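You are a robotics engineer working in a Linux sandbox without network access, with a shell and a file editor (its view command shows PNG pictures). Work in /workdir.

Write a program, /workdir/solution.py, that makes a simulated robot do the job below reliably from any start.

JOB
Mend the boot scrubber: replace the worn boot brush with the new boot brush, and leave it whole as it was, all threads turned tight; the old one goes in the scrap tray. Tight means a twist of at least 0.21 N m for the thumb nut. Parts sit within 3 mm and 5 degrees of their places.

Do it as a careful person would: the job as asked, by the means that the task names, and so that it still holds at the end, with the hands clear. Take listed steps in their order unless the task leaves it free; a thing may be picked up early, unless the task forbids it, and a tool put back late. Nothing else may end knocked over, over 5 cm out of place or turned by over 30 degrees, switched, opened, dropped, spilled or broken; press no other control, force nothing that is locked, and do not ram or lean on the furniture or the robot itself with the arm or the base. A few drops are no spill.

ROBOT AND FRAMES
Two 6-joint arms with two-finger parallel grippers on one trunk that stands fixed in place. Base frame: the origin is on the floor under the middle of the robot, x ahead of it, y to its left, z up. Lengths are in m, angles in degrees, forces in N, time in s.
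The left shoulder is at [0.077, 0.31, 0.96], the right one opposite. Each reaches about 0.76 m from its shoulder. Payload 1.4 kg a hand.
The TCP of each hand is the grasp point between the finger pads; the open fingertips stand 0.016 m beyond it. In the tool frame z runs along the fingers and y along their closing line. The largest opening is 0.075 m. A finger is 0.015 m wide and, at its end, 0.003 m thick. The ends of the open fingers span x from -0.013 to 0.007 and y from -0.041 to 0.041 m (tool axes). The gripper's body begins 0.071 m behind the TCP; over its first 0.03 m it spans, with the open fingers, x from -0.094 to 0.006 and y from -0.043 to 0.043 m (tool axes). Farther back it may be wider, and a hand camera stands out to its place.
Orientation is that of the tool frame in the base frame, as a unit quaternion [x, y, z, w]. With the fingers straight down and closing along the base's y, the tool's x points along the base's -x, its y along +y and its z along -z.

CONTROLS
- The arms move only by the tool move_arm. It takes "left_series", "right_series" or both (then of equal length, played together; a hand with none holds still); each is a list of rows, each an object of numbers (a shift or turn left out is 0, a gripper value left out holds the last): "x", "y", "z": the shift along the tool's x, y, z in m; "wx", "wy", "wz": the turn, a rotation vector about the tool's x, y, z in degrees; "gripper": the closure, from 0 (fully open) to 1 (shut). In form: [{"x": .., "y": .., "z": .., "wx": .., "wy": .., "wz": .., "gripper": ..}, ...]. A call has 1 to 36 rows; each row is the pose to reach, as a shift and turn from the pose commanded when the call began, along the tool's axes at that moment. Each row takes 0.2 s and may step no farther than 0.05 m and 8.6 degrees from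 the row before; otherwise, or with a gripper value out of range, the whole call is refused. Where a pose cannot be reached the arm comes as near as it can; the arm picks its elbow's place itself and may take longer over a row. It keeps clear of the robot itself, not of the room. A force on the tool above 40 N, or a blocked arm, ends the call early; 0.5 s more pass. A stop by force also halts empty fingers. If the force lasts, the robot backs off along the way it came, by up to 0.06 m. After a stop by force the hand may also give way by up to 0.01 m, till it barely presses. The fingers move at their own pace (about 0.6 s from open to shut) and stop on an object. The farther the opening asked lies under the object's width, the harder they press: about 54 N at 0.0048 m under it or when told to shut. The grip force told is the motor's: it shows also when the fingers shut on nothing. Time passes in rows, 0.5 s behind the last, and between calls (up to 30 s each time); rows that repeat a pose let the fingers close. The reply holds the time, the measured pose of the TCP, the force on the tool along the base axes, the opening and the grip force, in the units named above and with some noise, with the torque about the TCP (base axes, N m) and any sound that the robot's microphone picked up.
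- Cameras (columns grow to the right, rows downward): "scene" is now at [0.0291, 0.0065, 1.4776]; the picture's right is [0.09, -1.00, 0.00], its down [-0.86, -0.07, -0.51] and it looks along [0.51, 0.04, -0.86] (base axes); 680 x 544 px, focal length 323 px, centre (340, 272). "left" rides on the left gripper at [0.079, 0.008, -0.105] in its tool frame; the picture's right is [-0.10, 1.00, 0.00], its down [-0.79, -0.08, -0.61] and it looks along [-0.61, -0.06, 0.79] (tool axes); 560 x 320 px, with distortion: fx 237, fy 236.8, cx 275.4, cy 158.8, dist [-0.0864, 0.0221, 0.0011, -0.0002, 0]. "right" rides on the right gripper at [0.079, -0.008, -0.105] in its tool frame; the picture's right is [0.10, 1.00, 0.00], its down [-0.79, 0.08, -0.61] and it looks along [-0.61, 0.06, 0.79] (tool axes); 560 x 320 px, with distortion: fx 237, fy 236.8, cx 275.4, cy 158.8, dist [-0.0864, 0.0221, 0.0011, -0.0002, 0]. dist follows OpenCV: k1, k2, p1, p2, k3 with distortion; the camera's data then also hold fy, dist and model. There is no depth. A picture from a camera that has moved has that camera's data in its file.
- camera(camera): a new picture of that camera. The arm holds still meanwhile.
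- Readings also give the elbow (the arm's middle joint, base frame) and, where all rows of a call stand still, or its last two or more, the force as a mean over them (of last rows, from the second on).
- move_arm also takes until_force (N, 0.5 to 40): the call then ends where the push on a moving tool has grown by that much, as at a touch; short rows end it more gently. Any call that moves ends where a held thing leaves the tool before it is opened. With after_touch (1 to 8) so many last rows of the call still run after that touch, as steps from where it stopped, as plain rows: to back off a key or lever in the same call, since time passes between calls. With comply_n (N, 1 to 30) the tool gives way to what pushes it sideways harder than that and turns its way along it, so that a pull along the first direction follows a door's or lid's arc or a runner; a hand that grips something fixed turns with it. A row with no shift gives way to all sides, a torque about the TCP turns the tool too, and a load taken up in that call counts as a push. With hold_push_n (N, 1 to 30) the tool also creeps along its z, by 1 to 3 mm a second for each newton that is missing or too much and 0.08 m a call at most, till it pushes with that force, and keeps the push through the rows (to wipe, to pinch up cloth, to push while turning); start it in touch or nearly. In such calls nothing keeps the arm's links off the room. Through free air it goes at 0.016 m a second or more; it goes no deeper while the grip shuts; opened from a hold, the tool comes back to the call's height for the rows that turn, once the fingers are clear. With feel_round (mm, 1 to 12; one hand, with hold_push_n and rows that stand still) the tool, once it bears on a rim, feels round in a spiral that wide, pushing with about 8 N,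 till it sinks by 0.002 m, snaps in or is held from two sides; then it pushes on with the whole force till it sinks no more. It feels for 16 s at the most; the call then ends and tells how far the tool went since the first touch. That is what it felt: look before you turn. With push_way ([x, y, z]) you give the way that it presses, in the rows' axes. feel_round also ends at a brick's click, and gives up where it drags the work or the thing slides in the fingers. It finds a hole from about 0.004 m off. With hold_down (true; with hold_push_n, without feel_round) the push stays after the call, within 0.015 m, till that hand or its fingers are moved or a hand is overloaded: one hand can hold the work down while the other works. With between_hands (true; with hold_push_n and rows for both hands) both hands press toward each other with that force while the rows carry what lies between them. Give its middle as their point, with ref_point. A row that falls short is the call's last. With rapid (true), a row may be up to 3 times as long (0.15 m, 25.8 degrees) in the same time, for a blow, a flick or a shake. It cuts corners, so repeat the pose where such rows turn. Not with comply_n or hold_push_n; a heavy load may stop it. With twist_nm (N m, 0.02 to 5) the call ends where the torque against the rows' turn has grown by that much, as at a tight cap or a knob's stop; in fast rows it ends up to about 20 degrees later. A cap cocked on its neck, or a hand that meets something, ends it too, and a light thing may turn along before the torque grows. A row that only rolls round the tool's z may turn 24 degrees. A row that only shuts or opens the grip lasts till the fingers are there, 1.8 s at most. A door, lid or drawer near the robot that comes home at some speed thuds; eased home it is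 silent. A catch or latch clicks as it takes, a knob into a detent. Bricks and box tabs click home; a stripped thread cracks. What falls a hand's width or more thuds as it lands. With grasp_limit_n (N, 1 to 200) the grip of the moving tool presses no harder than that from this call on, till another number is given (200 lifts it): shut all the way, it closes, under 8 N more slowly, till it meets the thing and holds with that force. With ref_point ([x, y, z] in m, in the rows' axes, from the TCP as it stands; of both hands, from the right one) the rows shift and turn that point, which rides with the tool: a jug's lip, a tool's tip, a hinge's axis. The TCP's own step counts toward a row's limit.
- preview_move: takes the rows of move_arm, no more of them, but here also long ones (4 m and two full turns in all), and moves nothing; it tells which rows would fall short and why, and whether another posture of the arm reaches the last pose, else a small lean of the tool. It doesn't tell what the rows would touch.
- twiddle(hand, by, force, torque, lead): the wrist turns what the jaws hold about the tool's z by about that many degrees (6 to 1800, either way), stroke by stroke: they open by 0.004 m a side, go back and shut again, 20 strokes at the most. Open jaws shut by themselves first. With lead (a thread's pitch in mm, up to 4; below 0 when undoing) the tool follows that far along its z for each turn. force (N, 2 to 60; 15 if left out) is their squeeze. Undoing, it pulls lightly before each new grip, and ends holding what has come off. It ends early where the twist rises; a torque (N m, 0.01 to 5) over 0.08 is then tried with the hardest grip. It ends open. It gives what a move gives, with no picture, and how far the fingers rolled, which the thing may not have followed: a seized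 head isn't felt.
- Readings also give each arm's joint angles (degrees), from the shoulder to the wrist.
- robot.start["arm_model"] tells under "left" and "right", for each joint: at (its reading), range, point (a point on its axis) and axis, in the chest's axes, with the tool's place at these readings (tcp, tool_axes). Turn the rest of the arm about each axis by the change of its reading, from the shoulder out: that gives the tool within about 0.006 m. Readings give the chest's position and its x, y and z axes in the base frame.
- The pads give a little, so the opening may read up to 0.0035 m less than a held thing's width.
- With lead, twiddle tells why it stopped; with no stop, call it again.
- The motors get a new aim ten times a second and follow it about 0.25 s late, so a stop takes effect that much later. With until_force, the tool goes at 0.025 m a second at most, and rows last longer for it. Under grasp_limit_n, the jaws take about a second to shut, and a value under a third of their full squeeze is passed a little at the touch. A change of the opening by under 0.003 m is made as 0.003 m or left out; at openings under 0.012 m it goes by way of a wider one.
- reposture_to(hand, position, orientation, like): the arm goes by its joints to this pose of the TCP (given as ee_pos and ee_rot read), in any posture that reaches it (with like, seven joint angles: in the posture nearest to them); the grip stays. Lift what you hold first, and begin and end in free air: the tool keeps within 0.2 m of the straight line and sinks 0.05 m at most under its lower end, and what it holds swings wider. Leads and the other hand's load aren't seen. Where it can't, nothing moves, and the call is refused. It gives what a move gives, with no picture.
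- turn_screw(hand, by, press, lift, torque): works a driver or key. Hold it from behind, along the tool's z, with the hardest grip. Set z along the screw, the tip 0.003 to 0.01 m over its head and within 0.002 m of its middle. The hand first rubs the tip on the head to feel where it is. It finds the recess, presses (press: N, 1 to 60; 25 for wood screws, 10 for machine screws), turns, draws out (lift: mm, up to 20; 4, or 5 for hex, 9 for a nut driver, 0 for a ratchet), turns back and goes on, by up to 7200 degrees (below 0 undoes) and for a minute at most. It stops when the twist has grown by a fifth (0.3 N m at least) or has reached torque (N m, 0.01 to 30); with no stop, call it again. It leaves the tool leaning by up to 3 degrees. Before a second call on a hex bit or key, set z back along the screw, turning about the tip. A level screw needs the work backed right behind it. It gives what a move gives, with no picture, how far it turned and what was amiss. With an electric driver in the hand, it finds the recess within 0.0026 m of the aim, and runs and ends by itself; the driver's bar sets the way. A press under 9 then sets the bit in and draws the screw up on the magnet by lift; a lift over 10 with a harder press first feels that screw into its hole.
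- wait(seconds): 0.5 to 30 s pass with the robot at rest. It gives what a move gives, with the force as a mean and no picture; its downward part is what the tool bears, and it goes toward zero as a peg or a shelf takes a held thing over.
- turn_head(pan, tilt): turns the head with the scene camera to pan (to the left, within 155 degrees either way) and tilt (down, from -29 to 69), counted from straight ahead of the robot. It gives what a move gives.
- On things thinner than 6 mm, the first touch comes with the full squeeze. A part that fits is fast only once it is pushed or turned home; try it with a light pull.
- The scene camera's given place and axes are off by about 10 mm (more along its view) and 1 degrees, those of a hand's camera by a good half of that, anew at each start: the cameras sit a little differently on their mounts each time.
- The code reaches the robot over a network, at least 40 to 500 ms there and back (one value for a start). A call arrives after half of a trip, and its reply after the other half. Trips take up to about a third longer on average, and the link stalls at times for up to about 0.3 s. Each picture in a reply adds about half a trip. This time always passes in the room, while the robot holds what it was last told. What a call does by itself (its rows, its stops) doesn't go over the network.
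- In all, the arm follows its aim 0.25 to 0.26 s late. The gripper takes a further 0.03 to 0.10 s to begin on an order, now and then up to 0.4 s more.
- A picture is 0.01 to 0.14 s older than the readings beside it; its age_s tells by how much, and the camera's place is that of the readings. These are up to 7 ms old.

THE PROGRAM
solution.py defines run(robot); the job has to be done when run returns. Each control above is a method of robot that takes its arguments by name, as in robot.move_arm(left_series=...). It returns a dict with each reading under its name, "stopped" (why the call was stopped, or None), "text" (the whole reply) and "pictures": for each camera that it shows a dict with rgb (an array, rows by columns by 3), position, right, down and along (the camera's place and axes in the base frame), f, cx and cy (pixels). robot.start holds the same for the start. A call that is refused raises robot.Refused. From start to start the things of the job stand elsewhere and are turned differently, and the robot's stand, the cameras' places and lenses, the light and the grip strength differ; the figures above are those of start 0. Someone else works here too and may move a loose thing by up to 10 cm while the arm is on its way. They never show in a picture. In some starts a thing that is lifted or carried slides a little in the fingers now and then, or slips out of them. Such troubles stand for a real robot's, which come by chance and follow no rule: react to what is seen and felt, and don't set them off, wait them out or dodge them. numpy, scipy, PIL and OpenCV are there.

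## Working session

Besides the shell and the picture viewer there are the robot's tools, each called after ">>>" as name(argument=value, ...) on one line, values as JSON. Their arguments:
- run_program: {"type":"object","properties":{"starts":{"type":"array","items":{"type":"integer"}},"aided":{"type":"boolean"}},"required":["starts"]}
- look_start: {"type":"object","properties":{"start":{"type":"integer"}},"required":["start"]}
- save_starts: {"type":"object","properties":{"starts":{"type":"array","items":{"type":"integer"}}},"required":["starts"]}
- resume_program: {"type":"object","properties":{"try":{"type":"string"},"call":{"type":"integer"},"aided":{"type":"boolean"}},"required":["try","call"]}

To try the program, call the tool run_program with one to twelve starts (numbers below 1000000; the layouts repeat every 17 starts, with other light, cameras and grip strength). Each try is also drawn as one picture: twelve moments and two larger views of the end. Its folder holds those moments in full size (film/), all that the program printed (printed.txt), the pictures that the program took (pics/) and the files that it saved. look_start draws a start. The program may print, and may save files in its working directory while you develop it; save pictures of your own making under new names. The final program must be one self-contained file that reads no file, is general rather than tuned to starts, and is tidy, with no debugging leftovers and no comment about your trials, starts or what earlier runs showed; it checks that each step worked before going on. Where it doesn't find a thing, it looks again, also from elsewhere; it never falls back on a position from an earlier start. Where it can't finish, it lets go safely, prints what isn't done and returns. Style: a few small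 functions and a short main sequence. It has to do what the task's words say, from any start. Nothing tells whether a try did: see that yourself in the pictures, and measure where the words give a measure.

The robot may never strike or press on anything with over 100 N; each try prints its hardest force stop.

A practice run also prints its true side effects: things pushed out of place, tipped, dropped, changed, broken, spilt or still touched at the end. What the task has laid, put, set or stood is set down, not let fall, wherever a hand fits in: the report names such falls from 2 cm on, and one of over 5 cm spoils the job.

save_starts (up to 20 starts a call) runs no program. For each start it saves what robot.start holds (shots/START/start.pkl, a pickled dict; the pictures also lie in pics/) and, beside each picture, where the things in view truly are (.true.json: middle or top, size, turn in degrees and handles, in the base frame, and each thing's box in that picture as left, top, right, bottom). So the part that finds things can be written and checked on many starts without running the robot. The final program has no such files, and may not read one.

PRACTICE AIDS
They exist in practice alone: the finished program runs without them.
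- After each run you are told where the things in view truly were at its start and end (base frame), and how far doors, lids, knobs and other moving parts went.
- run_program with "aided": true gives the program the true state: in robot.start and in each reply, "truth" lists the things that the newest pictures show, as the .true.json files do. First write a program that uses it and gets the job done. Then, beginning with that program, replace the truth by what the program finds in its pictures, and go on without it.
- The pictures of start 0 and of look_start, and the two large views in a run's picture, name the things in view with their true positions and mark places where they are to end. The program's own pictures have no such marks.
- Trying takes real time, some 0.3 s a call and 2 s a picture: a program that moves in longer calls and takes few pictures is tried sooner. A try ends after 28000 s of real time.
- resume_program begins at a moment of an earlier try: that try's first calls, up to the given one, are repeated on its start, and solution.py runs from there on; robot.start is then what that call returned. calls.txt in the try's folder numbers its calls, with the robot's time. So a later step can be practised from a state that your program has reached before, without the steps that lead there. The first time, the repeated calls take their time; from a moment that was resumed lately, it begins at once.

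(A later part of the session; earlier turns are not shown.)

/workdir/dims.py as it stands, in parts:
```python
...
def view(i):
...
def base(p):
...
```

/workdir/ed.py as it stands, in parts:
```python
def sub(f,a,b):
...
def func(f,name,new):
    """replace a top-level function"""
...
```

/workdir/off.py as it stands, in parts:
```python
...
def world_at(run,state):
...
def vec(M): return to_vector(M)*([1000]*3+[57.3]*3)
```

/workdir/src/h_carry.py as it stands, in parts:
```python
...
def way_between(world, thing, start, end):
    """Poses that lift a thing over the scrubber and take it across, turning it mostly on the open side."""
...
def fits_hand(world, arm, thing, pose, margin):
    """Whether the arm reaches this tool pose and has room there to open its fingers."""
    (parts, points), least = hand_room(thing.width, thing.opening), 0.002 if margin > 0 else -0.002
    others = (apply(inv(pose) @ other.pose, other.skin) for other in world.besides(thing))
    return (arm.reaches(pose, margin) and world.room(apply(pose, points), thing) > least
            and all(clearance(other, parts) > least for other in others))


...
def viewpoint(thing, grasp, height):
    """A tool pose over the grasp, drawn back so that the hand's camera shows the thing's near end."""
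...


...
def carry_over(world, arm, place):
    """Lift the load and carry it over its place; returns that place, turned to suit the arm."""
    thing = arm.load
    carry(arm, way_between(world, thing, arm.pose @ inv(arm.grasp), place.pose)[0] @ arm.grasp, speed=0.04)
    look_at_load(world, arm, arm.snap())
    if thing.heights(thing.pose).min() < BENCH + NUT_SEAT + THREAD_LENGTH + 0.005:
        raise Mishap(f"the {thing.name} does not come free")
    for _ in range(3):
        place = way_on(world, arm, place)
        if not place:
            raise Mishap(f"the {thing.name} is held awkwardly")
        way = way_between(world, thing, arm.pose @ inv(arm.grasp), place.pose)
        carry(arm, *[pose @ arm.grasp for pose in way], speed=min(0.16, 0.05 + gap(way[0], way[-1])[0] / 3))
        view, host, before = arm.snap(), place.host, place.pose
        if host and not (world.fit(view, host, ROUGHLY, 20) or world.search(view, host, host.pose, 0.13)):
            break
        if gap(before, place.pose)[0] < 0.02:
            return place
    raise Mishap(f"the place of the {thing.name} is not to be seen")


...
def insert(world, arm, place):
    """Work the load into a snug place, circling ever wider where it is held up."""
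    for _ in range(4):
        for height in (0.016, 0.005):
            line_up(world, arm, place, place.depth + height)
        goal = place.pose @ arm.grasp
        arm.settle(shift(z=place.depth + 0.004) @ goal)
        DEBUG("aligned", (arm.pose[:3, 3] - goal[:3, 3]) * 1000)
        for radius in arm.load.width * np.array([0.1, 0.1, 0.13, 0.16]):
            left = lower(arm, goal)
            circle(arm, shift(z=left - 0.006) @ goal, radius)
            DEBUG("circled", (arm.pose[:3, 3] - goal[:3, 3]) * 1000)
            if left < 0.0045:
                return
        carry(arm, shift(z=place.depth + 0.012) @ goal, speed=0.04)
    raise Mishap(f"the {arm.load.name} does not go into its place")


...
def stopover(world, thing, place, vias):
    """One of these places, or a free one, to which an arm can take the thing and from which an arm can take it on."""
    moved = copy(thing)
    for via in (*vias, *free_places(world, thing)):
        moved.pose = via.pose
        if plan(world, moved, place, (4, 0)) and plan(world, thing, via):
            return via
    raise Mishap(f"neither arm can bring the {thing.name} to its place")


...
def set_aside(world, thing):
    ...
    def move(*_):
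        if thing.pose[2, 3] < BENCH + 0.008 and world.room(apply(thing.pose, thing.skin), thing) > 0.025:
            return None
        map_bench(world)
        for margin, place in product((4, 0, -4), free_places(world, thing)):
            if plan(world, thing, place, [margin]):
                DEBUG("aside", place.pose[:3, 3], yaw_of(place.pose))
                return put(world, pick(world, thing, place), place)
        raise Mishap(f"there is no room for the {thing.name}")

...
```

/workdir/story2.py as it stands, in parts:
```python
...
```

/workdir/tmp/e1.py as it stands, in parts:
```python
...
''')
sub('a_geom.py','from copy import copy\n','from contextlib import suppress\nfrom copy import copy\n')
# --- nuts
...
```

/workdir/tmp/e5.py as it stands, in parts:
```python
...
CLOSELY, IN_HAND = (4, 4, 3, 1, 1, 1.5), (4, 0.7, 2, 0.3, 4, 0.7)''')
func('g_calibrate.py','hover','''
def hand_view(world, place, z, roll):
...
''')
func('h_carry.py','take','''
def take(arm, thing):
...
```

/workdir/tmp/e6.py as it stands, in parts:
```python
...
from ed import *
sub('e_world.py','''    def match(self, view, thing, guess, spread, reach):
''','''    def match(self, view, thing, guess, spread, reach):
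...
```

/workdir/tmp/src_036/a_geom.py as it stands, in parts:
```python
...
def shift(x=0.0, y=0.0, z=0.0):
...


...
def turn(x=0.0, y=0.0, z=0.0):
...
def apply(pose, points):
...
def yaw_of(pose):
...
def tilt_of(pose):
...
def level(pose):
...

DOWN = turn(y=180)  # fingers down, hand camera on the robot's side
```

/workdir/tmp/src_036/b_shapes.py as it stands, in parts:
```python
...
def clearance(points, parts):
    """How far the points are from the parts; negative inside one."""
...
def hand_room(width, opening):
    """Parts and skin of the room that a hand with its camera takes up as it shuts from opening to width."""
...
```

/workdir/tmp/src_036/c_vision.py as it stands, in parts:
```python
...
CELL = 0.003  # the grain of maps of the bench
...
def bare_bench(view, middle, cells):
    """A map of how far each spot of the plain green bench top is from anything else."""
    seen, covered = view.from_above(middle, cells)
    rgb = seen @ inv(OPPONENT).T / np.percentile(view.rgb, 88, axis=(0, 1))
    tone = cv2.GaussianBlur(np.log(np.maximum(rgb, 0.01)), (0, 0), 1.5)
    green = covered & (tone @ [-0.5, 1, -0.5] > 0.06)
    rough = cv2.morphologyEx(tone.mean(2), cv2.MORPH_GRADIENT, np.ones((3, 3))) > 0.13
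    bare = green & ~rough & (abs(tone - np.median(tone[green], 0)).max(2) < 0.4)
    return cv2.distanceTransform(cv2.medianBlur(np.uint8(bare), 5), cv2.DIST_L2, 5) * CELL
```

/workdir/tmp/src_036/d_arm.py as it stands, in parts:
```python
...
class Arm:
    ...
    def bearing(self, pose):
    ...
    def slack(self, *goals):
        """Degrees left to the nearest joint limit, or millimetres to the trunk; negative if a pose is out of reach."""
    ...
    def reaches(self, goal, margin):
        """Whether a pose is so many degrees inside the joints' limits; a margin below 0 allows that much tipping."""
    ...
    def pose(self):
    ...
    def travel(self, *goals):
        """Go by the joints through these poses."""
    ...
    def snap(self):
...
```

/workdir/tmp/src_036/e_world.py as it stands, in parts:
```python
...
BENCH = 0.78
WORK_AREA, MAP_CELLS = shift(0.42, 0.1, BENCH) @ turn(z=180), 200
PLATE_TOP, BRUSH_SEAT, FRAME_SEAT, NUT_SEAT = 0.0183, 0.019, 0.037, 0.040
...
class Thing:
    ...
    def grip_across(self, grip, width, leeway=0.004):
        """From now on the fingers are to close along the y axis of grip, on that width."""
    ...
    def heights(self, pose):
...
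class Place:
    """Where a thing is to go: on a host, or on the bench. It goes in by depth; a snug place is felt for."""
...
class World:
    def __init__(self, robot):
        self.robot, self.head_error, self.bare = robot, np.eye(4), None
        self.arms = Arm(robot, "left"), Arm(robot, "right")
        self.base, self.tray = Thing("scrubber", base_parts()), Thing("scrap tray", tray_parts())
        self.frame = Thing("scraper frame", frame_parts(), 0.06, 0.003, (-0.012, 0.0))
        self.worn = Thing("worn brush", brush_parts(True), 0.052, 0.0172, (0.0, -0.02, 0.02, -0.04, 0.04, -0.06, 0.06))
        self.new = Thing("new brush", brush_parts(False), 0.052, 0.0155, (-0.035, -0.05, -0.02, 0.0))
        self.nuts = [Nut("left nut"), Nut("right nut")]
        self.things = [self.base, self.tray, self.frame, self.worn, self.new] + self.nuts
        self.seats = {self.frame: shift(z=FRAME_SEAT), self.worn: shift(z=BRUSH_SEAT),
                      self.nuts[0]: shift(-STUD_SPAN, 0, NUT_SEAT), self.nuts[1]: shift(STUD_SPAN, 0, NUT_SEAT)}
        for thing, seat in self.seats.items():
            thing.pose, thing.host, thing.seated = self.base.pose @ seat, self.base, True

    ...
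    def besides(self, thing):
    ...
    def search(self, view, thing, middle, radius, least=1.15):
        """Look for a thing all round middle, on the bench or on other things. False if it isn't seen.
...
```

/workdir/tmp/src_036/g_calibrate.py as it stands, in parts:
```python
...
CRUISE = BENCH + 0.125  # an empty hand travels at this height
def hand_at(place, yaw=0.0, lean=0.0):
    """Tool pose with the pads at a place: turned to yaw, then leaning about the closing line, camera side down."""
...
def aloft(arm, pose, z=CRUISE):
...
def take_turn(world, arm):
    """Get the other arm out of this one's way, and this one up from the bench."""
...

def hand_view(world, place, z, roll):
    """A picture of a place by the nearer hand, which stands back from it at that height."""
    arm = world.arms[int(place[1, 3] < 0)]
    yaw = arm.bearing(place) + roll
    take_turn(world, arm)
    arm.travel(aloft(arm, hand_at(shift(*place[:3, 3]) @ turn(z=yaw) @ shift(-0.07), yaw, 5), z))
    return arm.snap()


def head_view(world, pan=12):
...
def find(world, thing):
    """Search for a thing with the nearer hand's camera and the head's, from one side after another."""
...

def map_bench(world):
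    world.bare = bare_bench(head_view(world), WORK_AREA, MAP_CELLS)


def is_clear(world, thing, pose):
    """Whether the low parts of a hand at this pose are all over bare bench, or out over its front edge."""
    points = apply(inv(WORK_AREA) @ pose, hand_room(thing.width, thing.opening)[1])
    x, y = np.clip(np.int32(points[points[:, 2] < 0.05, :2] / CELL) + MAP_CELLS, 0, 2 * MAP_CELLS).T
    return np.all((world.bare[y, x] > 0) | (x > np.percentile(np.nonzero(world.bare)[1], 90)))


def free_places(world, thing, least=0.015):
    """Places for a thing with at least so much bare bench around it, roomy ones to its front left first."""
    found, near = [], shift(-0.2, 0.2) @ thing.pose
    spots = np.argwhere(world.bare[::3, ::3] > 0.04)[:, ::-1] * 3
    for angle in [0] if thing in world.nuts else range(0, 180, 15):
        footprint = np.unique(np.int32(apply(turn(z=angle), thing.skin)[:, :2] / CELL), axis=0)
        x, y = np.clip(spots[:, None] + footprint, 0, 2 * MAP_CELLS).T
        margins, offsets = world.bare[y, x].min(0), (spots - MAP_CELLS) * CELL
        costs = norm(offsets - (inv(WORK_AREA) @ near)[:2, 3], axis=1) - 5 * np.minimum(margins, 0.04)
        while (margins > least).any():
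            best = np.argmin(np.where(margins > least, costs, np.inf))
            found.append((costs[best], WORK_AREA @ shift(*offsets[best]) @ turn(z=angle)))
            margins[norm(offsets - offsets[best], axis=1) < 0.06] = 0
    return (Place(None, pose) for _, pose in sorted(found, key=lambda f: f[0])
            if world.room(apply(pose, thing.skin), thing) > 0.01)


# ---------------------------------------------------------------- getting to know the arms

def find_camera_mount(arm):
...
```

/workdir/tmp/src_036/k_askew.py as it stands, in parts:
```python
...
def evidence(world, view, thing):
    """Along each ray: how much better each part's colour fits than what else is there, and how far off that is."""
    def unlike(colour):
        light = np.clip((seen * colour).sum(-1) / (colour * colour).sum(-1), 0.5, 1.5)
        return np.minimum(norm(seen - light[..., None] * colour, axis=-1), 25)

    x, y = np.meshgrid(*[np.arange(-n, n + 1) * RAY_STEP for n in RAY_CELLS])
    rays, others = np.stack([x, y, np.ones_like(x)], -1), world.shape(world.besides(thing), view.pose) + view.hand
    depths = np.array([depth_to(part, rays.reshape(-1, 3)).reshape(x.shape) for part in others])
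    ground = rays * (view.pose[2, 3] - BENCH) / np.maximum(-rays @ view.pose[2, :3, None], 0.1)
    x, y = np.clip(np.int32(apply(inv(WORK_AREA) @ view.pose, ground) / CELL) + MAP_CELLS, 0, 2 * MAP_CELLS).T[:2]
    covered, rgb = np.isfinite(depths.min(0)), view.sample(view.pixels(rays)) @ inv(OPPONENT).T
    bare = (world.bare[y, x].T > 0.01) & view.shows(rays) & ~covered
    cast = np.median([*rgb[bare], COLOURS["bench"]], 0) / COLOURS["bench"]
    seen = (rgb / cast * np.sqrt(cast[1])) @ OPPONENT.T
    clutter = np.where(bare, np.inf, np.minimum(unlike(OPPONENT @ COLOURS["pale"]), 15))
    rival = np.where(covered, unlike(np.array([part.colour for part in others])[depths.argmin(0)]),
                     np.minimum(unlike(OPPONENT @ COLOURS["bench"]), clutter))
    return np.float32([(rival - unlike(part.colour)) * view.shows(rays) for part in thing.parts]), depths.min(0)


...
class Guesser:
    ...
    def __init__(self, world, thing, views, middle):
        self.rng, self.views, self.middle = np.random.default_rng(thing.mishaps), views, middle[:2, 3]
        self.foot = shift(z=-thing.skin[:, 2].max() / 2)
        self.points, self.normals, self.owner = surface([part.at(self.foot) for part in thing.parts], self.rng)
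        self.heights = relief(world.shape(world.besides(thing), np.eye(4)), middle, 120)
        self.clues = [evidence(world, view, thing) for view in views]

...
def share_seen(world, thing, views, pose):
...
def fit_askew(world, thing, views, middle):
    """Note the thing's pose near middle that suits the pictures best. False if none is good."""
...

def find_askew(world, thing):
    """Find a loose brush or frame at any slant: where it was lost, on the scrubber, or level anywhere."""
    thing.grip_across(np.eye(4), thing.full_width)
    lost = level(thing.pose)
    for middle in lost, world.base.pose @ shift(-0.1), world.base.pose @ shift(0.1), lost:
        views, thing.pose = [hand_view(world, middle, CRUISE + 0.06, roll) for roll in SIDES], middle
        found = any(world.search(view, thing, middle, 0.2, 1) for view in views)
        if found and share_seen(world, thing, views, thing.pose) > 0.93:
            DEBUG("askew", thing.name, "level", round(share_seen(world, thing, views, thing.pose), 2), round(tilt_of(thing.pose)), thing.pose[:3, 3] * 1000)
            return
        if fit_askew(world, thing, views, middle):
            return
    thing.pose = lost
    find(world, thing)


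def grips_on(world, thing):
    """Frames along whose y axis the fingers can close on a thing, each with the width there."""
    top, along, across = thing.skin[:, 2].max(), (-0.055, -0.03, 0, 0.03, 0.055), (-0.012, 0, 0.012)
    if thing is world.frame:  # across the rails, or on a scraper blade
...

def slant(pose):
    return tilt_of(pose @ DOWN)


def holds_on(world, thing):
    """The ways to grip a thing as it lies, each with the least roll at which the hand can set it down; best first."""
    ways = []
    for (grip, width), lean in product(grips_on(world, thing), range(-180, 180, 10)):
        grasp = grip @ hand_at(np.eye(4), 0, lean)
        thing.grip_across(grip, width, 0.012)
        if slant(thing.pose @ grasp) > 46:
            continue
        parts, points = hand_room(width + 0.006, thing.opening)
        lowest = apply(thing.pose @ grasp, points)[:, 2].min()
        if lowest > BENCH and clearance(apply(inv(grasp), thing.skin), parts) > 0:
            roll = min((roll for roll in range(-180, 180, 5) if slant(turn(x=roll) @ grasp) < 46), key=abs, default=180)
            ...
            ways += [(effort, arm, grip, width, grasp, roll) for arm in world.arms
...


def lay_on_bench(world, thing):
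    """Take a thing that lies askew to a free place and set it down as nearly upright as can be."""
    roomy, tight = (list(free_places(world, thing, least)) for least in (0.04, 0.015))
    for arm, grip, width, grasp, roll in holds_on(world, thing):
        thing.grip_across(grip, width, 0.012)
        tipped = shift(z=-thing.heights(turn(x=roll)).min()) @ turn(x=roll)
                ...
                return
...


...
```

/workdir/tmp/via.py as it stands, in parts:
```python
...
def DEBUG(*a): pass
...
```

```bash
cd /workdir && python story2.py 037_start12 | grep ^4 | cut -c700-1500; grep -n "^right " runs/037_start12/dbg.txt | sed -n 3,4p | cut -c1-200; awk '/^right /{n++} n==4' runs/037_start12/dbg.txt | grep -v "^cand" | head -48 | cut -c1-170
```

```text
9 44 ) <0.77 112° T113> R(0.039 [ 0. 0. 19.5] roll 50 slants 29 44 ) <0.82 67° T113> R(0.039 [ 0. -8.4 19.5] roll -55 slants 36 45 ) !the right hand met something! <0.8 111° T113> R(0.039 [ 0. 0. 19.5] roll 50 slants 29 44 ) <0.79 112° T113> R(0.039 [ 0. 0. 19.5] roll 50 slants 29 44 ) <0.78 112° T113> R(0.039 [ 0. 0. 19.5] roll 50 slants 29 44 ) <0.79 111° T113> R(0.039 [ 0. 0. 19.5] roll 50 slants 28 44 ) !does not lie level! <0.77 112° T113> R(0.039 [ 0. 0. 19.5] roll 50 slants 29 44 ) <0.78 112° T113> R(0.039 [ 0. 0. 19.5] roll 50 slants 29 44 ) <lev 0.97 2 T0> 
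2165:right worn brush right width 0.039 [ 0.   0.  19.5] roll 50 slants 28 44 [ 399. -470.  799.]
2409:right worn brush right width 0.039 [ 0.   0.  19.5] roll 50 slants 29 44 [ 399. -470.  799.]
right worn brush right width 0.039 [ 0.   0.  19.5] roll 50 slants 29 44 [ 399. -470.  799.]
  t799.0 r n 1 [ 333.33 -436.53  965.1 ] F [ 2.2 -1.3  0.6] Tz -0.05 w 56.3 g 0.2 
  t801.6 r n 10 [ 476.47 -523.25  903.8 ] F [-5.9  6.8 -1.3] Tz 0.07 w 56.3 g 0.2 {'rapid': True}
look worn brush 1.0 [-0.78 -1.96 -2.7   0.8   0.09  0.7 ] fit (1588, 122)
  t803.4 r n 5 [ 446.67 -520.83  842.07] F [1.1 0.2 0.9] Tz -0.03 w 56.3 g 0.1 
look worn brush 1.0 [-0.    0.23 -0.04 -0.   -0.15  0.17] fit (1589, 127)
  t805.4 r n 6 [ 430.59 -518.07  820.39] F [ 2.8 -2.9 -0.3] Tz -0.03 w 56.3 g 0.1 
  t806.6 r n 3 [ 429.02 -513.77  810.33] F [ 0.9 -2.8  0.6] Tz 0.03 w 56.3 g 0.2 
  t808.1 r n 1 [ 428.31 -513.66  809.33] F [ 0.5 -1.2  0. ] Tz -0.01 w 38.5 g 59.2 
  t811.1 r n 12 [ 427.42 -514.2   894.62] F [ 0.1  0.5 -2.5] Tz -0.02 w 38.5 g 59.3 
trail worn brush 7.6
look worn brush 0.82 [-0.    0.3  -0.1  -0.01  0.08  0.11] fit (1590, 105)
  t815.0 r n 15 [ 398.68 -476.68  902.16] F [ 2.6 -3.1 -1.7] Tz 0.04 w 38.5 g 59.0 
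trail worn brush 6.5
  t816.9 r n 6 [ 401.95 -477.45  831.61] F [ 0.3 -1.2 -0.2] Tz 0.06 w 38.5 g 58.3 
  t818.1 r n 3 [ 402.95 -477.08  832.01] F [ 0.1 -0.5  0.3] Tz 0.03 w 38.5 g 58.9 
settle 2 2.5
  t819.3 r n 3 [ 402.7  -478.38  833.88] F [ 2.1 -0.8 -4. ] Tz -0.02 w 38.5 g 59.3 
  t820.3 r n 2 [ 403.99 -478.26  829.18] F [ 0.2 -1.3  1.2] Tz 0.0 w 38.5 g 58.9 
lower 11.0 [ 0.32  0.33 11.33]
  t821.3 r n 2 [ 402.64 -479.73  822.6 ] F [0.5 0.1 0. ] Tz 0.0 w 38.5 g 59.2 
lower 6.0 [-1.03 -1.14  4.75]
  t822.3 r n 2 [ 403.62 -477.94  818.47] F [ 0.1 -1.4  1.1] Tz 0.0 w 38.5 g 58.8 
lower 1.0 [-0.05  0.65  0.62]
  t823.3 r n 2 [ 403.97 -479.61  816.32] F [-0.4  0.3  2.4] Tz -0.05 w 38.5 g 58.6 
lower -4.0 [ 0.3  -1.02 -1.53]
  t824.5 r n 3 [ 408.31 -481.88  816.39] F [-0.9  0.7  3.7] Tz -0.04 w 38.5 g 59.4 
lower -9.0 [ 4.64 -3.29 -1.46]
  t825.3 r n 1 [ 409.01 -481.99  817.18] F [-0.7  0.4 -1.5] Tz 0.05 w 38.5 g 59.6 
  t826.3 r n 1 [ 409.49 -483.28  818.58] F [-1.8  1.2  1.5] Tz -0.06 w 56.3 g 0.2 
  t828.3 r n 7 [ 399.83 -455.7   865.43] F [ 1.2 -2.3 -1.7] Tz 0.05 w 56.3 g 0.0 
  t829.7 r n 4 [ 397.34 -453.57  904.87] F [-1.  -0.4 -3.3] Tz 0.02 w 56.3 g 0.0 
  t833.1 r n 13 [ 327.54 -496.95  966.37] F [-4.4  4.8 -2.4] Tz -0.04 w 56.3 g 0.1 {'rapid': True}
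  t835.5 r n 8 [ 382.9  -399.96  965.29] F [-5.4  1.  -1.4] Tz 0.05 w 56.3 g 0.1 {'rapid': True}
  t837.1 r n 4 [ 333.97 -438.77  967.25] F [ 5.6 -2.7  1.7] Tz -0.05 w 56.3 g 0.1 {'rapid': True}
look worn brush 0.09 [ -1.64 -10.31  -0.47   0.16   0.33   0.96] fit (1591, 78)
look worn brush 0.07 [-0.05  0.09  0.2   0.02  0.11  3.55] fit (1592, 43)
look worn brush 0.61 [ 6.41 -0.01 -0.19  0.07  0.25 -0.39] fit (1593, 70)
look worn brush 0.07 [  2.82 -12.12   1.16   0.    -0.38  -0.85] fit (1594, 42)
look worn brush 0.27 [-9.    3.36  0.51 -0.12  0.16 -0.77] fit (1595, 33)
look worn brush 0.11 [-13.72   2.03   0.53  -0.15  -0.22  -1.55] fit (1596, 53)
look worn brush 0.18 [ 0.59 -5.91  0.43  0.05 -0.05  4.56] fit (1597, 65)
look worn brush 0.08 [-0.11 -2.37  0.14  0.02  0.04  1.79] fit (1598, 49)
look worn brush 0.14 [  1.   -10.32   1.13  -0.07  -0.44  -1.61] fit (1599, 44)
look worn brush 0.57 [ 2.93 -0.53  0.9   0.11 -0.22 -0.33] fit (1600, 75)
look worn brush 0.3 [-8.8   3.96  0.55 -0.12  0.17 -0.79] fit (1601, 33)
look worn brush 0.11 [-12.27  -0.34   0.43  -0.    -0.18  -0.08] fit (1602, 57)
look worn brush 0.06 [11.47 -7.27  1.25 -0.09 -0.42 -0.3 ] fit (1603, 50)
```

```bash
cd /workdir && grep -B4 -A1 "^MISHAP.*met something" runs/037_start1/dbg.txt runs/037_start10/dbg.txt runs/037_start12/dbg.txt -h | cut -c1-290; echo; awk '/^===== 6/{p=1} p' runs/037_start3/dbg.txt | grep -B7 -A1 "^MISHAP.*\(free\|fingers\)" | cut -c1-260 | head -30
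```

```text
  t412.9 l n 6 [270.6  260.14 831.55] F [-5.1  0.6  8.9] Tz -0.04 w 75.0 g 0.0 
  t414.3 l n 4 [270.9  259.94 831.14] F [-5.   4.2 14.3] Tz -0.2 w 75.0 g 0.1 
settle 2 6.9
  t415.1 l n 1 [271.09 258.65 832.16] F [-1.9  3.3  2.1] Tz -0.11 w 75.0 g 0.0 
MISHAP the left hand met something
    truth 230 ('scrubber ', 303, 86, 819, -95.0, 0) ('new boot ', 388, 396, 802, 9.0, 0) ('scraper f', 274, 237, 825, -98.0, 31) ('thumb nut', 235, 219, 808, -148.0, 0) ('thumb nut', 226, -33, 807, -157.0, 0) ('worn boot', 304, 86, 818, -95.0, 0) ('scrap tra', 353, -177, 795, -87.0, 0)
--
  t638.6 l n 3 [345.43 -19.22 846.14] F [0.8 0.5 2.3] Tz -0.03 w 53.9 g 0.1 
  t640.1 l n 1 [345.22 -19.12 845.73] F [0.3 0.2 2.6] Tz -0.03 w 35.7 g 53.7 
  t642.5 l n 9 [340.57 -15.59 875.15] F [ -8.2  10.9 -15.1] Tz -0.03 w 35.7 g 51.8 
trail worn brush 38.3
MISHAP the worn brush met something
    truth 351 ('scrubber ', 299, 86, 828, -94.0, 6) ('new boot ', 388, 396, 802, 9.0, 0) ('scraper f', 395, 660, 791, -88.0, 0) ('thumb nut', 222, 220, 808, -147.0, 6) ('thumb nut', 224, -34, 810, -156.0, 6) ('worn boot', 334, -17, 849, -91.0, 15) ('scrap tra', 354, -181, 795, -86.0, 0)
--
trail new brush 3.6
look new brush 0.57 [ 0.29 -0.28 -0.89 -0.03 -0.14  0.06] fit (1158, 124)
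  t833.1 l n 23 [496.57 328.16 892.39] F [-10.2  -0.9   0.8] Tz -0.04 w 35.7 g 52.9 
trail new brush 43.5
MISHAP the new brush met something
    truth 455 ('scrubber ', 304, 86, 819, -94.0, 0) ('new boot ', 499, 326, 873, 11.0, 9) ('scraper f', 395, 660, 791, -88.0, 0) ('thumb nut', 227, 219, 807, -147.0, 0) ('thumb nut', 231, -34, 807, -156.0, 0) ('worn boot', 329, -182, 803, -169.0, 0) ('scrap tra', 329, -179, 795, -79.0, 0)
--
lower 0.2 [ 3.22 -1.58  0.57]
  t627.7 r n 3 [ 280.72 -340.78  816.08] F [-0.2  0.1 -0.3] Tz -0.01 w 17.6 g 57.8 
lower -4.8 [ 2.28 -1.8  -2.39]
  t628.7 r n 3 [ 280.72 -340.78  816.08] F [-0.7  0.1  0.4] Tz -0.01 w 17.6 g 57.8  right hand out of reach, approached as far as the arm can: row 2 (row 2: the arm would meet the robot's body; short by 0.005 m and 0.0 degrees)
MISHAP the worn brush met something
    truth 336 ('scrubber ', 368, 94, 819, -93.0, 0) ('new boot ', 358, 359, 802, 10.0, 0) ('scraper f', 391, 516, 791, -31.0, 0) ('thumb nut', 307, 222, 807, -136.0, 0) ('thumb nut', 287, -26, 807, -10.0, 0) ('worn boot', 365, -330, 815, 178.0, 51) ('scrap tra', 365, -188, 795, -93.0, 0)
--
settle 2 7.7
  t1374.0 r n 4 [ 430.17 -505.79  841.16] F [ 0.3 -0.9  4.1] Tz -0.01 w 56.7 g 0.2 
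settle 3 7.3
  t1374.8 r n 1 [ 430.94 -506.28  842.22] F [ 2.2 -2.6  0.7] Tz 0.02 w 56.3 g 0.0 
MISHAP the right hand met something
    truth 630 ('scrubber ', 438, 26, 819, -100.0, 0) ('new boot ', 456, 346, 802, 14.0, 0) ('scraper f', 403, 556, 791, -106.0, 0) ('thumb nut', 392, 159, 807, -117.0, 0) ('thumb nut', 352, -86, 807, 168.0, 0) ('worn boot', 438, -516, 803, -151.0, 113) ('scrap tra', 423, -280, 795, -92.0, 

look scraper frame 0.93 [-2.81 -0.86 -1.03 -0.37  0.03  0.3 ] fit (834, 265)
  t889.2 l n 6 [400.84 186.97 828.88] F [-0.9 -1.6  1.3] Tz 0.02 w 74.8 g 0.1 
  t890.4 l n 3 [405.02 186.98 816.15] F [-3.8 -0.2  1.1] Tz 0.04 w 74.8 g 0.1 
  t891.8 l n 1 [406.61 186.84 816.26] F [-1.7 -0.5  1. ] Tz 0.07 w 59.7 g 58.0 
  t894.2 l n 9 [393.08 196.5  870.8 ] F [ 0.2  0.1 -7.7] Tz 0.07 w 59.7 g 58.0 
trail scraper frame 23.8
look scraper frame 0.79 [ 0.89 -0.36 -8.3   0.02 15.13 -0.19] fit (835, 286)
MISHAP the scraper frame does not come free
    truth 528 ('scrubber ', 451, 17, 819, -87.0, 0) ('new boot ', 452, 17, 821, 93.0, 0) ('scraper f', 393, 170, 863, -89.0, 24) ('thumb nut', 367, 139, 807, -137.0, 0) ('thumb nut', 390, -109, 807, -46.0, 0) ('worn boot', 432, -294, 803, 0.0, 0) ('scrap tra',
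--
  t949.0 l n 3 [391.89 204.9  824.07] F [0.3 0.  1.2] Tz -0.01 w 74.8 g 0.1 
  t950.5 l n 1 [391.59 204.81 822.97] F [0.7 0.5 2.2] Tz 0.02 w 59.7 g 57.2 
  t952.8 l n 8 [394.27 204.46 868.19] F [ 0.   0.4 -8.5] Tz -0.11 w 59.4 g 57.2 
trail scraper frame 13.2
look scraper frame 0.13 [-2.25  0.21  0.13  0.03  3.22 -0.38] fit (1012, 304)
look scraper frame 0.13 [-2.04  0.4  -0.02  0.02  3.21 -0.28] fit (1013, 303)
  t955.2 l n 13 [408.62 147.21 892.26] F [1.1 1.  0. ] Tz -0.01 w 0.0 g 44.9  stopped in row 6 (left hand): the held thing left the tool; the commanded pose is now the measured one
MISHAP the scraper frame is not in the fingers
    truth 555 ('scrubber ', 451, 17, 819, -87.0, 0) ('new boot ', 452, 17, 821, 93.0, 0) ('scraper f', 382, 195, 825, -83.0, 2) ('thumb nut', 366, 136, 808, -137.0, 1) ('thumb nut', 390, -109, 807, -46.0, 0) ('worn boot', 432, -294, 803, 0.0, 0) ('scrap tra', 
--
  t1008.8 l n 3 [379.55 209.97 823.87] F [-0.3 -0.5  1. ] Tz 0.0 w 74.5 g 0.0 
  t1010.3 l n 1 [379.95 209.76 823.48] F [-0.2  0.4  3.3] Tz 0.02 w 59.7 g 58.2 
  t1012.5 l n 8 [381.24 208.93 871.66] F [-1.4 -0.7 -7.8] Tz -0.17 w 59.4 g 57.4 
trail scraper frame 10.8
look scraper frame 0.14 [ 5.38 -0.02  0.76  0.03 -2.2  -0.56] fit (1188, 290)
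look scraper frame 0.15 [ 4.42 -0.26  1.53  0.03 -1.94 -0.48] fit (1189, 287)
  t1015.1 l n 13 [411.17 122.68 890.73] F [-1.   0.8  0.3] Tz -0.01 w 0.0 g 44.7  stopped in row 8 (left hand): the held thing left the tool; the commanded pose is now the measured one
MISHAP the scraper frame is not in the fingers
    truth 582 ('scrubber ', 451, 17, 819, -86.0, 0) ('new boot ', 452, 17, 821, 94.0, 0) ('scraper f', 373, 197, 825, -78.0, 2) ('thumb nut', 363, 135, 808, -136.0, 1) ('thumb nut', 390, -109, 807, -46.0, 0) ('worn boot', 432, -294, 803, 0.0, 0) ('scrap tra', 
--
```

```bash
cd /workdir && awk '/^MISHAP the worn brush met/{p=1} p' runs/037_start10/dbg.txt | grep -v "^cand\|^look" | head -24 | cut -c1-200; cat > tmp/s1.py <<'E'
import sys; sys.path.insert(0,'/workdir')
from off import *
w=world_at('037_start1',5); J=job(w); t=w.frame; print(vec(t.pose),t.width)
place=J[6][3]; a=w.arms[0]
for lean in (-10,5,20,35):
    g=hand_at(shift(-.012,0,t.hold),0,lean)
    for ang in (0,180):
        s=t.pose@turn(z=ang)
        print(lean,ang,'start',round(a.slack(s@g)),fits_hand(w,a,t,s@g,-4),[ (round(a.slack(e.pose@g)),fits_hand(w,a,t,e.pose@g,-4),round(gap(s,e.pose)[1]),[round(a.slack(p@g)) for p in way_between(w,t,s,e.pose)]) for e in map(place.turned,(0,180))])
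print([(p.pose[:2,3]*1000).round().tolist()+[round(yaw_of(p.pose))] for p in free_places(w,t)])
E
python tmp/s1.py
```

```text
MISHAP the worn brush met something
    truth 336 ('scrubber ', 368, 94, 819, -93.0, 0) ('new boot ', 358, 359, 802, 10.0, 0) ('scraper f', 391, 516, 791, -31.0, 0) ('thumb nut', 307, 222, 807, -136.0, 0) ('thumb nut', 287, -26, 807, -1
  t629.5 r n 1 [ 280.72 -340.78  816.08] F [0.6 0.5 0.6] Tz 0.03 w 17.6 g 57.8 
  t635.8 r n 12 [ 277.69 -340.13  901.68] F [ 0.3  0.9 -3.7] Tz 0.02 w 17.6 g 58.3 
trail worn brush 5.8
  t639.5 r n 15 [ 468.44 -455.94  877.59] F [ 2.6 -4.  -3.7] Tz -0.1 w 17.6 g 57.7  right hand out of reach, approached as far as the arm can: row 14 (row 14: joint 5 at its end (1 is at the shoulder)
trail worn brush 14.8
  t640.6 r n 2 [ 470.89 -457.43  879.51] F [-0.5 -1.2 -1.2] Tz -0.06 w 17.6 g 58.1 
lower -5.0 [ 2.45 -1.49  1.93]
  t642.0 r n 4 [ 468.64 -455.46  873.13] F [-1.8  3.4  0.4] Tz 0.0 w 17.6 g 57.9 
lower -10.0 [ 0.2   0.48 -4.46]
  t643.2 r n 3 [ 469.16 -456.26  868.38] F [-1.9  3.6  0.3] Tz -0.02 w 17.6 g 58.2 
lower -15.0 [ 0.73 -0.32 -9.21]
  t644.4 r n 3 [ 469.62 -456.95  863.22] F [-1.1 -1.1 -0.7] Tz -0.02 w 17.6 g 58.1 
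lower -20.0 [  1.18  -1.01 -14.37]
  t645.7 r n 3 [ 472.61 -458.73  860.72] F [-0.9 -1.8  0.2] Tz -0.06 w 17.6 g 58.3 
lower -25.0 [  4.18  -2.79 -16.86]
  t646.5 r n 1 [ 474.02 -460.    865.03] F [ 1.2 -2.8 -3.4] Tz -0.1 w 17.6 g 57.8 
  t647.5 r n 1 [ 472.45 -458.65  867.42] F [ 1.2 -1.7 -0.4] Tz -0.05 w 35.5 g 0.1 
  t649.0 r n 4 [ 474.87 -460.26  909.65] F [ 2.4 -3.7 -2.8] Tz -0.05 w 35.5 g 0.1  heard: thud
  t652.4 r n 14 [ 249.11 -247.71  992.96] F [ 0.3 -1.3 -1.2] Tz -0.07 w 35.5 g 0.0 {'rapid': True}
  t655.0 r n 5 [ 297.46 -389.69  974.62] F [-3.8  1.3 -2.3] Tz -0.06 w 35.5 g 0.3 {'rapid': True}
  t657.4 r n 8 [ 318.77 -279.42  964.63] F [ 0.9 -0.2  0.5] Tz 0.07 w 35.5 g 0.1 {'rapid': True}
  t659.0 r n 4 [ 295.7  -328.13  971.57] F [ 2.2  1.  -0.3] Tz -0.04 w 35.5 g 0.0 {'rapid': True}
[ 3.90851204e+02  6.65617490e+02  7.84677672e+02  6.81670602e-01
 -6.37913273e-01  9.22592724e+01] 0.06
-10 0 start -90 False [(34, True, 175, [-90, 19, -40, -27, 22, 31, 24]), (-2, np.False_, 5, [-90, 11, 23, 30, 35, 17, -2])]
-10 180 start -13 False [(34, True, 5, [-13, -5, 7, 23, 34, 30, 24]), (-2, np.False_, 175, [-13, 18, 16, 22, 31, 22, -2])]
5 0 start 26 True [(46, True, 175, [9, 13, -43, -32, 12, 35, 35]), (-9, np.False_, 5, [9, 26, 33, 35, 28, 8, -9])]
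5 180 start -16 False [(46, True, 5, [-16, -10, 0, 14, 33, 36, 35]), (-9, np.False_, 175, [-16, 25, 34, 37, 35, 13, -9])]
20 0 start 48 True [(51, True, 175, [33, 5, -46, -37, 2, 37, 45]), (-17, np.False_, 5, [33, 40, 41, 38, 18, -1, -17])]
20 180 start -90 False [(51, True, 5, [-90, -16, -8, 5, 23, 39, 45]), (-17, np.False_, 175, [-90, 29, 52, 48, 38, 4, -17])]
35 0 start 60 True [(43, True, 175, [52, -4, -50, -43, -9, 28, 49]), (-25, np.False_, 5, [52, 54, 48, 28, 6, -13, -25])]
35 180 start -90 False [(43, True, 5, [-90, -24, -18, -7, 11, 34, 49]), (-25, np.False_, 175, [-90, 31, 42, 35, 29, -8, -25])]
[[381.0, 700.0, -90], [381.0, 637.0, -90], [390.0, -380.0, -30], [354.0, -425.0, 180], [372.0, -407.0, -15]]
```

```bash
cd /workdir && python - <<'E'
from ed import *
sub('e_world.py','@ turn(z=180), 200','@ turn(z=180), 250')
sub('e_world.py','''        self.robot, self.head_error, self.bare = robot, np.eye(4), None
''','''        self.robot, self.head_error, self.bare = robot, np.eye(4), np.zeros((2 * MAP_CELLS + 1,) * 2, np.uint8)
''')
sub('c_vision.py','''    """A map of how far each spot of the plain green bench top is from anything else."""''','''    """A map of where the plain green bench top is seen."""''')
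sub('c_vision.py','''    return cv2.distanceTransform(cv2.medianBlur(np.uint8(bare), 5), cv2.DIST_L2, 5) * CELL''','''    return np.pad(cv2.medianBlur(np.uint8(bare), 5)[1:-1, 1:-1], 1)''')
func('g_calibrate.py','map_bench','''
def map_bench(world):
    world.bare |= bare_bench(head_view(world), WORK_AREA, MAP_CELLS)


def on_map(points):
    """The column and row of each point on the map of the bench."""
    return np.clip(np.int32(apply(inv(WORK_AREA), points)[..., :2] / CELL + MAP_CELLS + 0.5), 0, 2 * MAP_CELLS)
''')
func('g_calibrate.py','is_clear','''
def is_clear(world, thing, pose):
    """Whether the low parts of a hand at this pose are all over bare bench, or out over its front edge."""
    points = apply(pose, hand_room(thing.width, thing.opening)[1])
    x, y = on_map(points[points[:, 2] < BENCH + 0.05]).T
    return np.all((world.bare[y, x] > 0) | (x > np.percentile(np.nonzero(world.bare)[1], 90)))
''')
func('g_calibrate.py','free_places','''
def free_places(world, thing, least=0.015):
    """Places for a thing with at least so much bare bench around it, roomy ones to its front left first."""
    free, found, near = world.bare.copy(), [], shift(-0.2, 0.2) @ thing.pose
    for other in world.besides(thing):
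        cv2.fillConvexPoly(free, cv2.convexHull(on_map(apply(other.pose, other.skin))), 0)
    room = cv2.distanceTransform(free, cv2.DIST_L2, 5) * CELL
    spots = np.argwhere(room[::3, ::3] > 0.04)[:, ::-1] * 3
    for angle in [0] if thing in world.nuts else range(0, 180, 15):
        footprint = np.unique(np.int32(apply(turn(z=angle), thing.skin)[:, :2] / CELL), axis=0)
        x, y = np.clip(spots[:, None] + footprint, 0, 2 * MAP_CELLS).T
        margins, offsets = room[y, x].min(0), (spots - MAP_CELLS) * CELL
        costs = norm(offsets - (inv(WORK_AREA) @ near)[:2, 3], axis=1) - 5 * np.minimum(margins, 0.04)
        while (margins > least).any():
            best = np.argmin(np.where(margins > least, costs, np.inf))
            found.append((costs[best], WORK_AREA @ shift(*offsets[best]) @ turn(z=angle)))
            margins[norm(offsets - offsets[best], axis=1) < 0.06] = 0
    return [Place(None, pose) for _, pose in sorted(found, key=lambda f: f[0])]
''')
sub('k_askew.py','''    x, y = np.clip(np.int32(apply(inv(WORK_AREA) @ view.pose, ground) / CELL) + MAP_CELLS, 0, 2 * MAP_CELLS).T[:2]
''','''    x, y = on_map(apply(view.pose, ground)).T
''')
sub('k_askew.py','(world.bare[y, x].T > 0.01)','(cv2.erode(world.bare, np.ones((7, 7)))[y, x].T > 0)')
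sub('h_carry.py','''    moved = copy(thing)
''','''    map_bench(world)
    moved = copy(thing)
''')
sub('h_carry.py','''    return (arm.reaches(pose, margin) and world.room(apply(pose, points), thing) > least
''','''    return (slant(pose) < 60 and arm.reaches(pose, margin) and world.room(apply(pose, points), thing) > least
''')
sub('k_askew.py','''def slant(pose):
    return tilt_of(pose @ DOWN)


''','')
sub('a_geom.py','''DOWN = turn(y=180)  # fingers down, hand camera on the robot's side
''','''DOWN = turn(y=180)  # fingers down, hand camera on the robot's side


def slant(tool):
    return tilt_of(tool @ DOWN)
''')
# overhead views
func('g_calibrate.py','hand_view','''
def hand_view(world, place, z, roll, back=0.07, lean=5):
    """A picture of a place by the nearer hand, which stands back from it at that height."""
    arm = world.arms[int(place[1, 3] < 0)]
    yaw = arm.bearing(place) + roll
    take_turn(world, arm)
    arm.travel(aloft(arm, hand_at(shift(*place[:3, 3]) @ turn(z=yaw) @ shift(-back), yaw, lean), z))
    return arm.snap()
''')
func('k_askew.py','find_askew','''
def find_askew(world, thing):
    """Find a loose brush or frame at any slant: where it was lost, on the scrubber, or level anywhere."""
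    thing.grip_across(np.eye(4), thing.full_width)
    lost = level(thing.pose)
    for middle, overhead in product((lost, world.base.pose @ shift(-0.1), world.base.pose @ shift(0.1)), (False, True)):
        stances = [(middle @ shift(x), CRUISE + 0.06, 0, -0.05, -25) for x in (-0.07, 0, 0.07)]
        views = [hand_view(world, *stance) for stance in stances] if overhead else [
            hand_view(world, middle, CRUISE + 0.06, roll) for roll in SIDES]
        thing.pose = middle
        found = any(world.search(view, thing, middle, 0.2, 1) for view in views)
        if found and share_seen(world, thing, views, thing.pose) > 0.93:
            DEBUG("askew", thing.name, "level", round(share_seen(world, thing, views, thing.pose), 2), round(tilt_of(thing.pose)), thing.pose[:3, 3] * 1000)
            return
        if fit_askew(world, thing, views, middle):
            return
    thing.pose = lost
    find(world, thing)
''')
sub('k_askew.py','''        stances = [(middle @ shift(x), CRUISE + 0.06, 0, -0.05, -25) for x in (-0.07, 0, 0.07)]
        views = [hand_view(world, *stance) for stance in stances] if overhead else [
            hand_view(world, middle, CRUISE + 0.06, roll) for roll in SIDES]
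''','''        if overhead:  # shows a frame that is edge-on from the front
            views = [hand_view(world, middle @ shift(x), CRUISE + 0.06, 0, -0.05, -25) for x in (-0.07, 0, 0.07)]
        else:
            views = [hand_view(world, middle, CRUISE + 0.06, roll) for roll in SIDES]
''')
func('k_askew.py','holds_on','''
def rolls_for(thing, grasp):
    """The least rolls at which a hand, slanted far or very far, can set a thing down and open."""
    points = apply(grasp, hand_room(thing.width + 0.006, thing.opening)[1])
    rolls = [roll for roll in sorted(range(-180, 180, 5), key=abs) if slant(turn(x=roll) @ grasp) < 58
             and apply(turn(x=roll), points)[:, 2].min() > thing.heights(turn(x=roll)).min() - 0.004]
    return {*rolls[:1], *[roll for roll in rolls if slant(turn(x=roll) @ grasp) < 46][:1]}


def holds_on(world, thing, rng):
    """The ways to grip a thing as it lies, each with a roll at which to set it down; the likelier ones first."""
    ways = []
    for (grip, width), lean in product(grips_on(world, thing), range(-180, 180, 10)):
        grasp = grip @ hand_at(np.eye(4), 0, lean)
        thing.grip_across(grip, width, 0.012)
        if slant(thing.pose @ grasp) > 46:
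            continue
        parts, points = hand_room(width + 0.006, thing.opening)
        lowest = apply(thing.pose @ grasp, points)[:, 2].min()
        if lowest < BENCH or clearance(apply(inv(grasp), thing.skin), parts) < 0:
            continue
        arms = [arm for arm in world.arms
                if all(fits_hand(world, arm, thing, viewpoint(thing, grasp, up), 1) for up in (0, 0.035))]
        for arm, roll in product(arms, rolls_for(thing, grasp)):
            first, last = slant(thing.pose @ grasp), slant(turn(x=roll) @ grasp)
            effort = max(abs(roll), 4 * abs(roll) - 105) + first / 2 + max(last / 2, 2 * last - 68) + 300 * abs(grip[0, 3])
            ways.append((effort + rng.normal(0, 4 * thing.mishaps), arm, grip, width, grasp, roll))
    return [way[1:] for way in sorted(ways, key=lambda way: way[0])]
''')
sub('k_askew.py','''    roomy, tight = (list(free_places(world, thing, least)) for least in (0.04, 0.015))
    for arm, grip, width, grasp, roll in holds_on(world, thing):
''','''    roomy, tight = free_places(world, thing, 0.04), free_places(world, thing)
    for arm, grip, width, grasp, roll in holds_on(world, thing):
''')
sub('k_askew.py','def holds_on(world, thing, rng):','def holds_on(world, thing):')
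sub('k_askew.py','effort + rng.normal(0, 4 * thing.mishaps)','effort + world.rng.normal(0, 4 * thing.mishaps)')
sub('k_askew.py','self.rng, self.views, self.middle = np.random.default_rng(thing.mishaps), views','self.rng, self.views, self.middle = world.rng, views')
sub('e_world.py','''        self.arms = Arm(robot, "left"), Arm(robot, "right")
''','''        self.arms, self.rng = (Arm(robot, "left"), Arm(robot, "right")), np.random.default_rng(0)
''')
sub('k_askew.py','''    for _ in range(4):
        find_askew''','''    for _ in range(3):
        find_askew''')
E
grep -n "free_places\|\.bare" src/*.py | cut -c1-150; cat tmp/al.py; cat askset.py | head -30
```

```text
src/e_world.py:66:        self.robot, self.head_error, self.bare = robot, np.eye(4), np.zeros((2 * MAP_CELLS + 1,) * 2, np.uint8)
src/g_calibrate.py:79:    world.bare |= bare_bench(head_view(world), WORK_AREA, MAP_CELLS)
src/g_calibrate.py:91:    return np.all((world.bare[y, x] > 0) | (x > np.percentile(np.nonzero(world.bare)[1], 90)))
src/g_calibrate.py:94:def free_places(world, thing, least=0.015):
src/g_calibrate.py:96:    free, found, near = world.bare.copy(), [], shift(-0.2, 0.2) @ thing.pose
src/h_carry.py:248:        place = next((place for place in free_places(world, arm.load) if way_on(world, arm, place)), None)
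src/h_carry.py:277:    for via in (*vias, *free_places(world, thing)):
src/h_carry.py:304:        for margin, place in product((4, 0, -4), free_places(world, thing)):
src/j_fallen.py:90:    for place in (place for least in (0.075, 0.05, 0.025) for place in free_places(world, nut, least)):
src/k_askew.py:31:    bare = (cv2.erode(world.bare, np.ones((7, 7)))[y, x].T > 0) & view.shows(rays) & ~covered
src/k_askew.py:184:    roomy, tight = free_places(world, thing, 0.04), free_places(world, thing)
import sys,time; sys.path.insert(0,'/workdir')
from askset import *
C=pickle.load(open('tmp/askset.pkl','rb'))
class Stop(Exception): pass
def stop(*a): raise Stop
off.seize=stop; S=[]; off.DEBUG=lambda k,*a: S.append(a) if k=='right' else None
for k in map(int,sys.argv[1:]):
    w,t,V=setup(*C[k]); t.pose=pickle.load(open(f'tmp/ak_{k}.pkl','rb')); t0=time.time()
    try: lay_on_bench(w,t)
    except Stop: log(k,C[k][-1][4],round(time.time()-t0),*S[-1])
    except Mishap: log(k,C[k][-1][4],round(time.time()-t0),'NONE',len(holds_on(w,t)))
"""the askew searches of some runs as offline cases"""
from off import *
import re,glob,off
def cases(runs):
    for run in runs:
        L=open(f'/workdir/runs/{run}/dbg.txt').read().split('\n'); step=0; last=None; fresh=True
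        for i,l in enumerate(L):
            if l.startswith('===== '): step=int(l[6:8])
            if l.startswith(('MISHAP','right ')): fresh=True
            if l.startswith('rest 0 ') and fresh:
                ns=[int(re.search(r'fit \((\d+)',x)[1]) for x in L[i:i+40] if x.startswith('look')][:3]
                j=next(j for j in range(i,len(L)) if L[j].startswith('askew')); name=' '.join(L[j].split()[1:3])
                tr=eval(L[j+1].split('truth')[1].split('] [')[0]+']'); fresh=False
                if tr and tr[0][1:4]!=last: last=tr[0][1:4]; yield run,step,name,ns,tr[0][1:]
def setup(run,step,name,ns,tr):
    w=world_at(run,step-1); t=next(t for t in w.things if t.name==name); t.host=None; t.seated=False; V=[]
    for n in ns:
        v,P,g,s,O,r=fit_input(run,n); v.hand=O[-6:]; V.append(v)
    t.pose=shift(tr[0]/1000+.02,tr[1]/1000-.025,.86)@turn(z=tr[3]+12)
    return w,t,V
def error(t,pose,tr):
    c=(t.skin.max(0)+t.skin.min(0))/2
    return round(norm(apply(pose,c)*1000-tr[:3])),round(tilt_of(pose)-tr[4])
if __name__=='__main__':
    C=list(cases([f.split('/')[-1] for f in sorted(glob.glob('/workdir/runs/035*'))])); pickle.dump(C,open('/workdir/tmp/askset.pkl','wb'))
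    for k,c in enumerate(C): print(k,*c)
```

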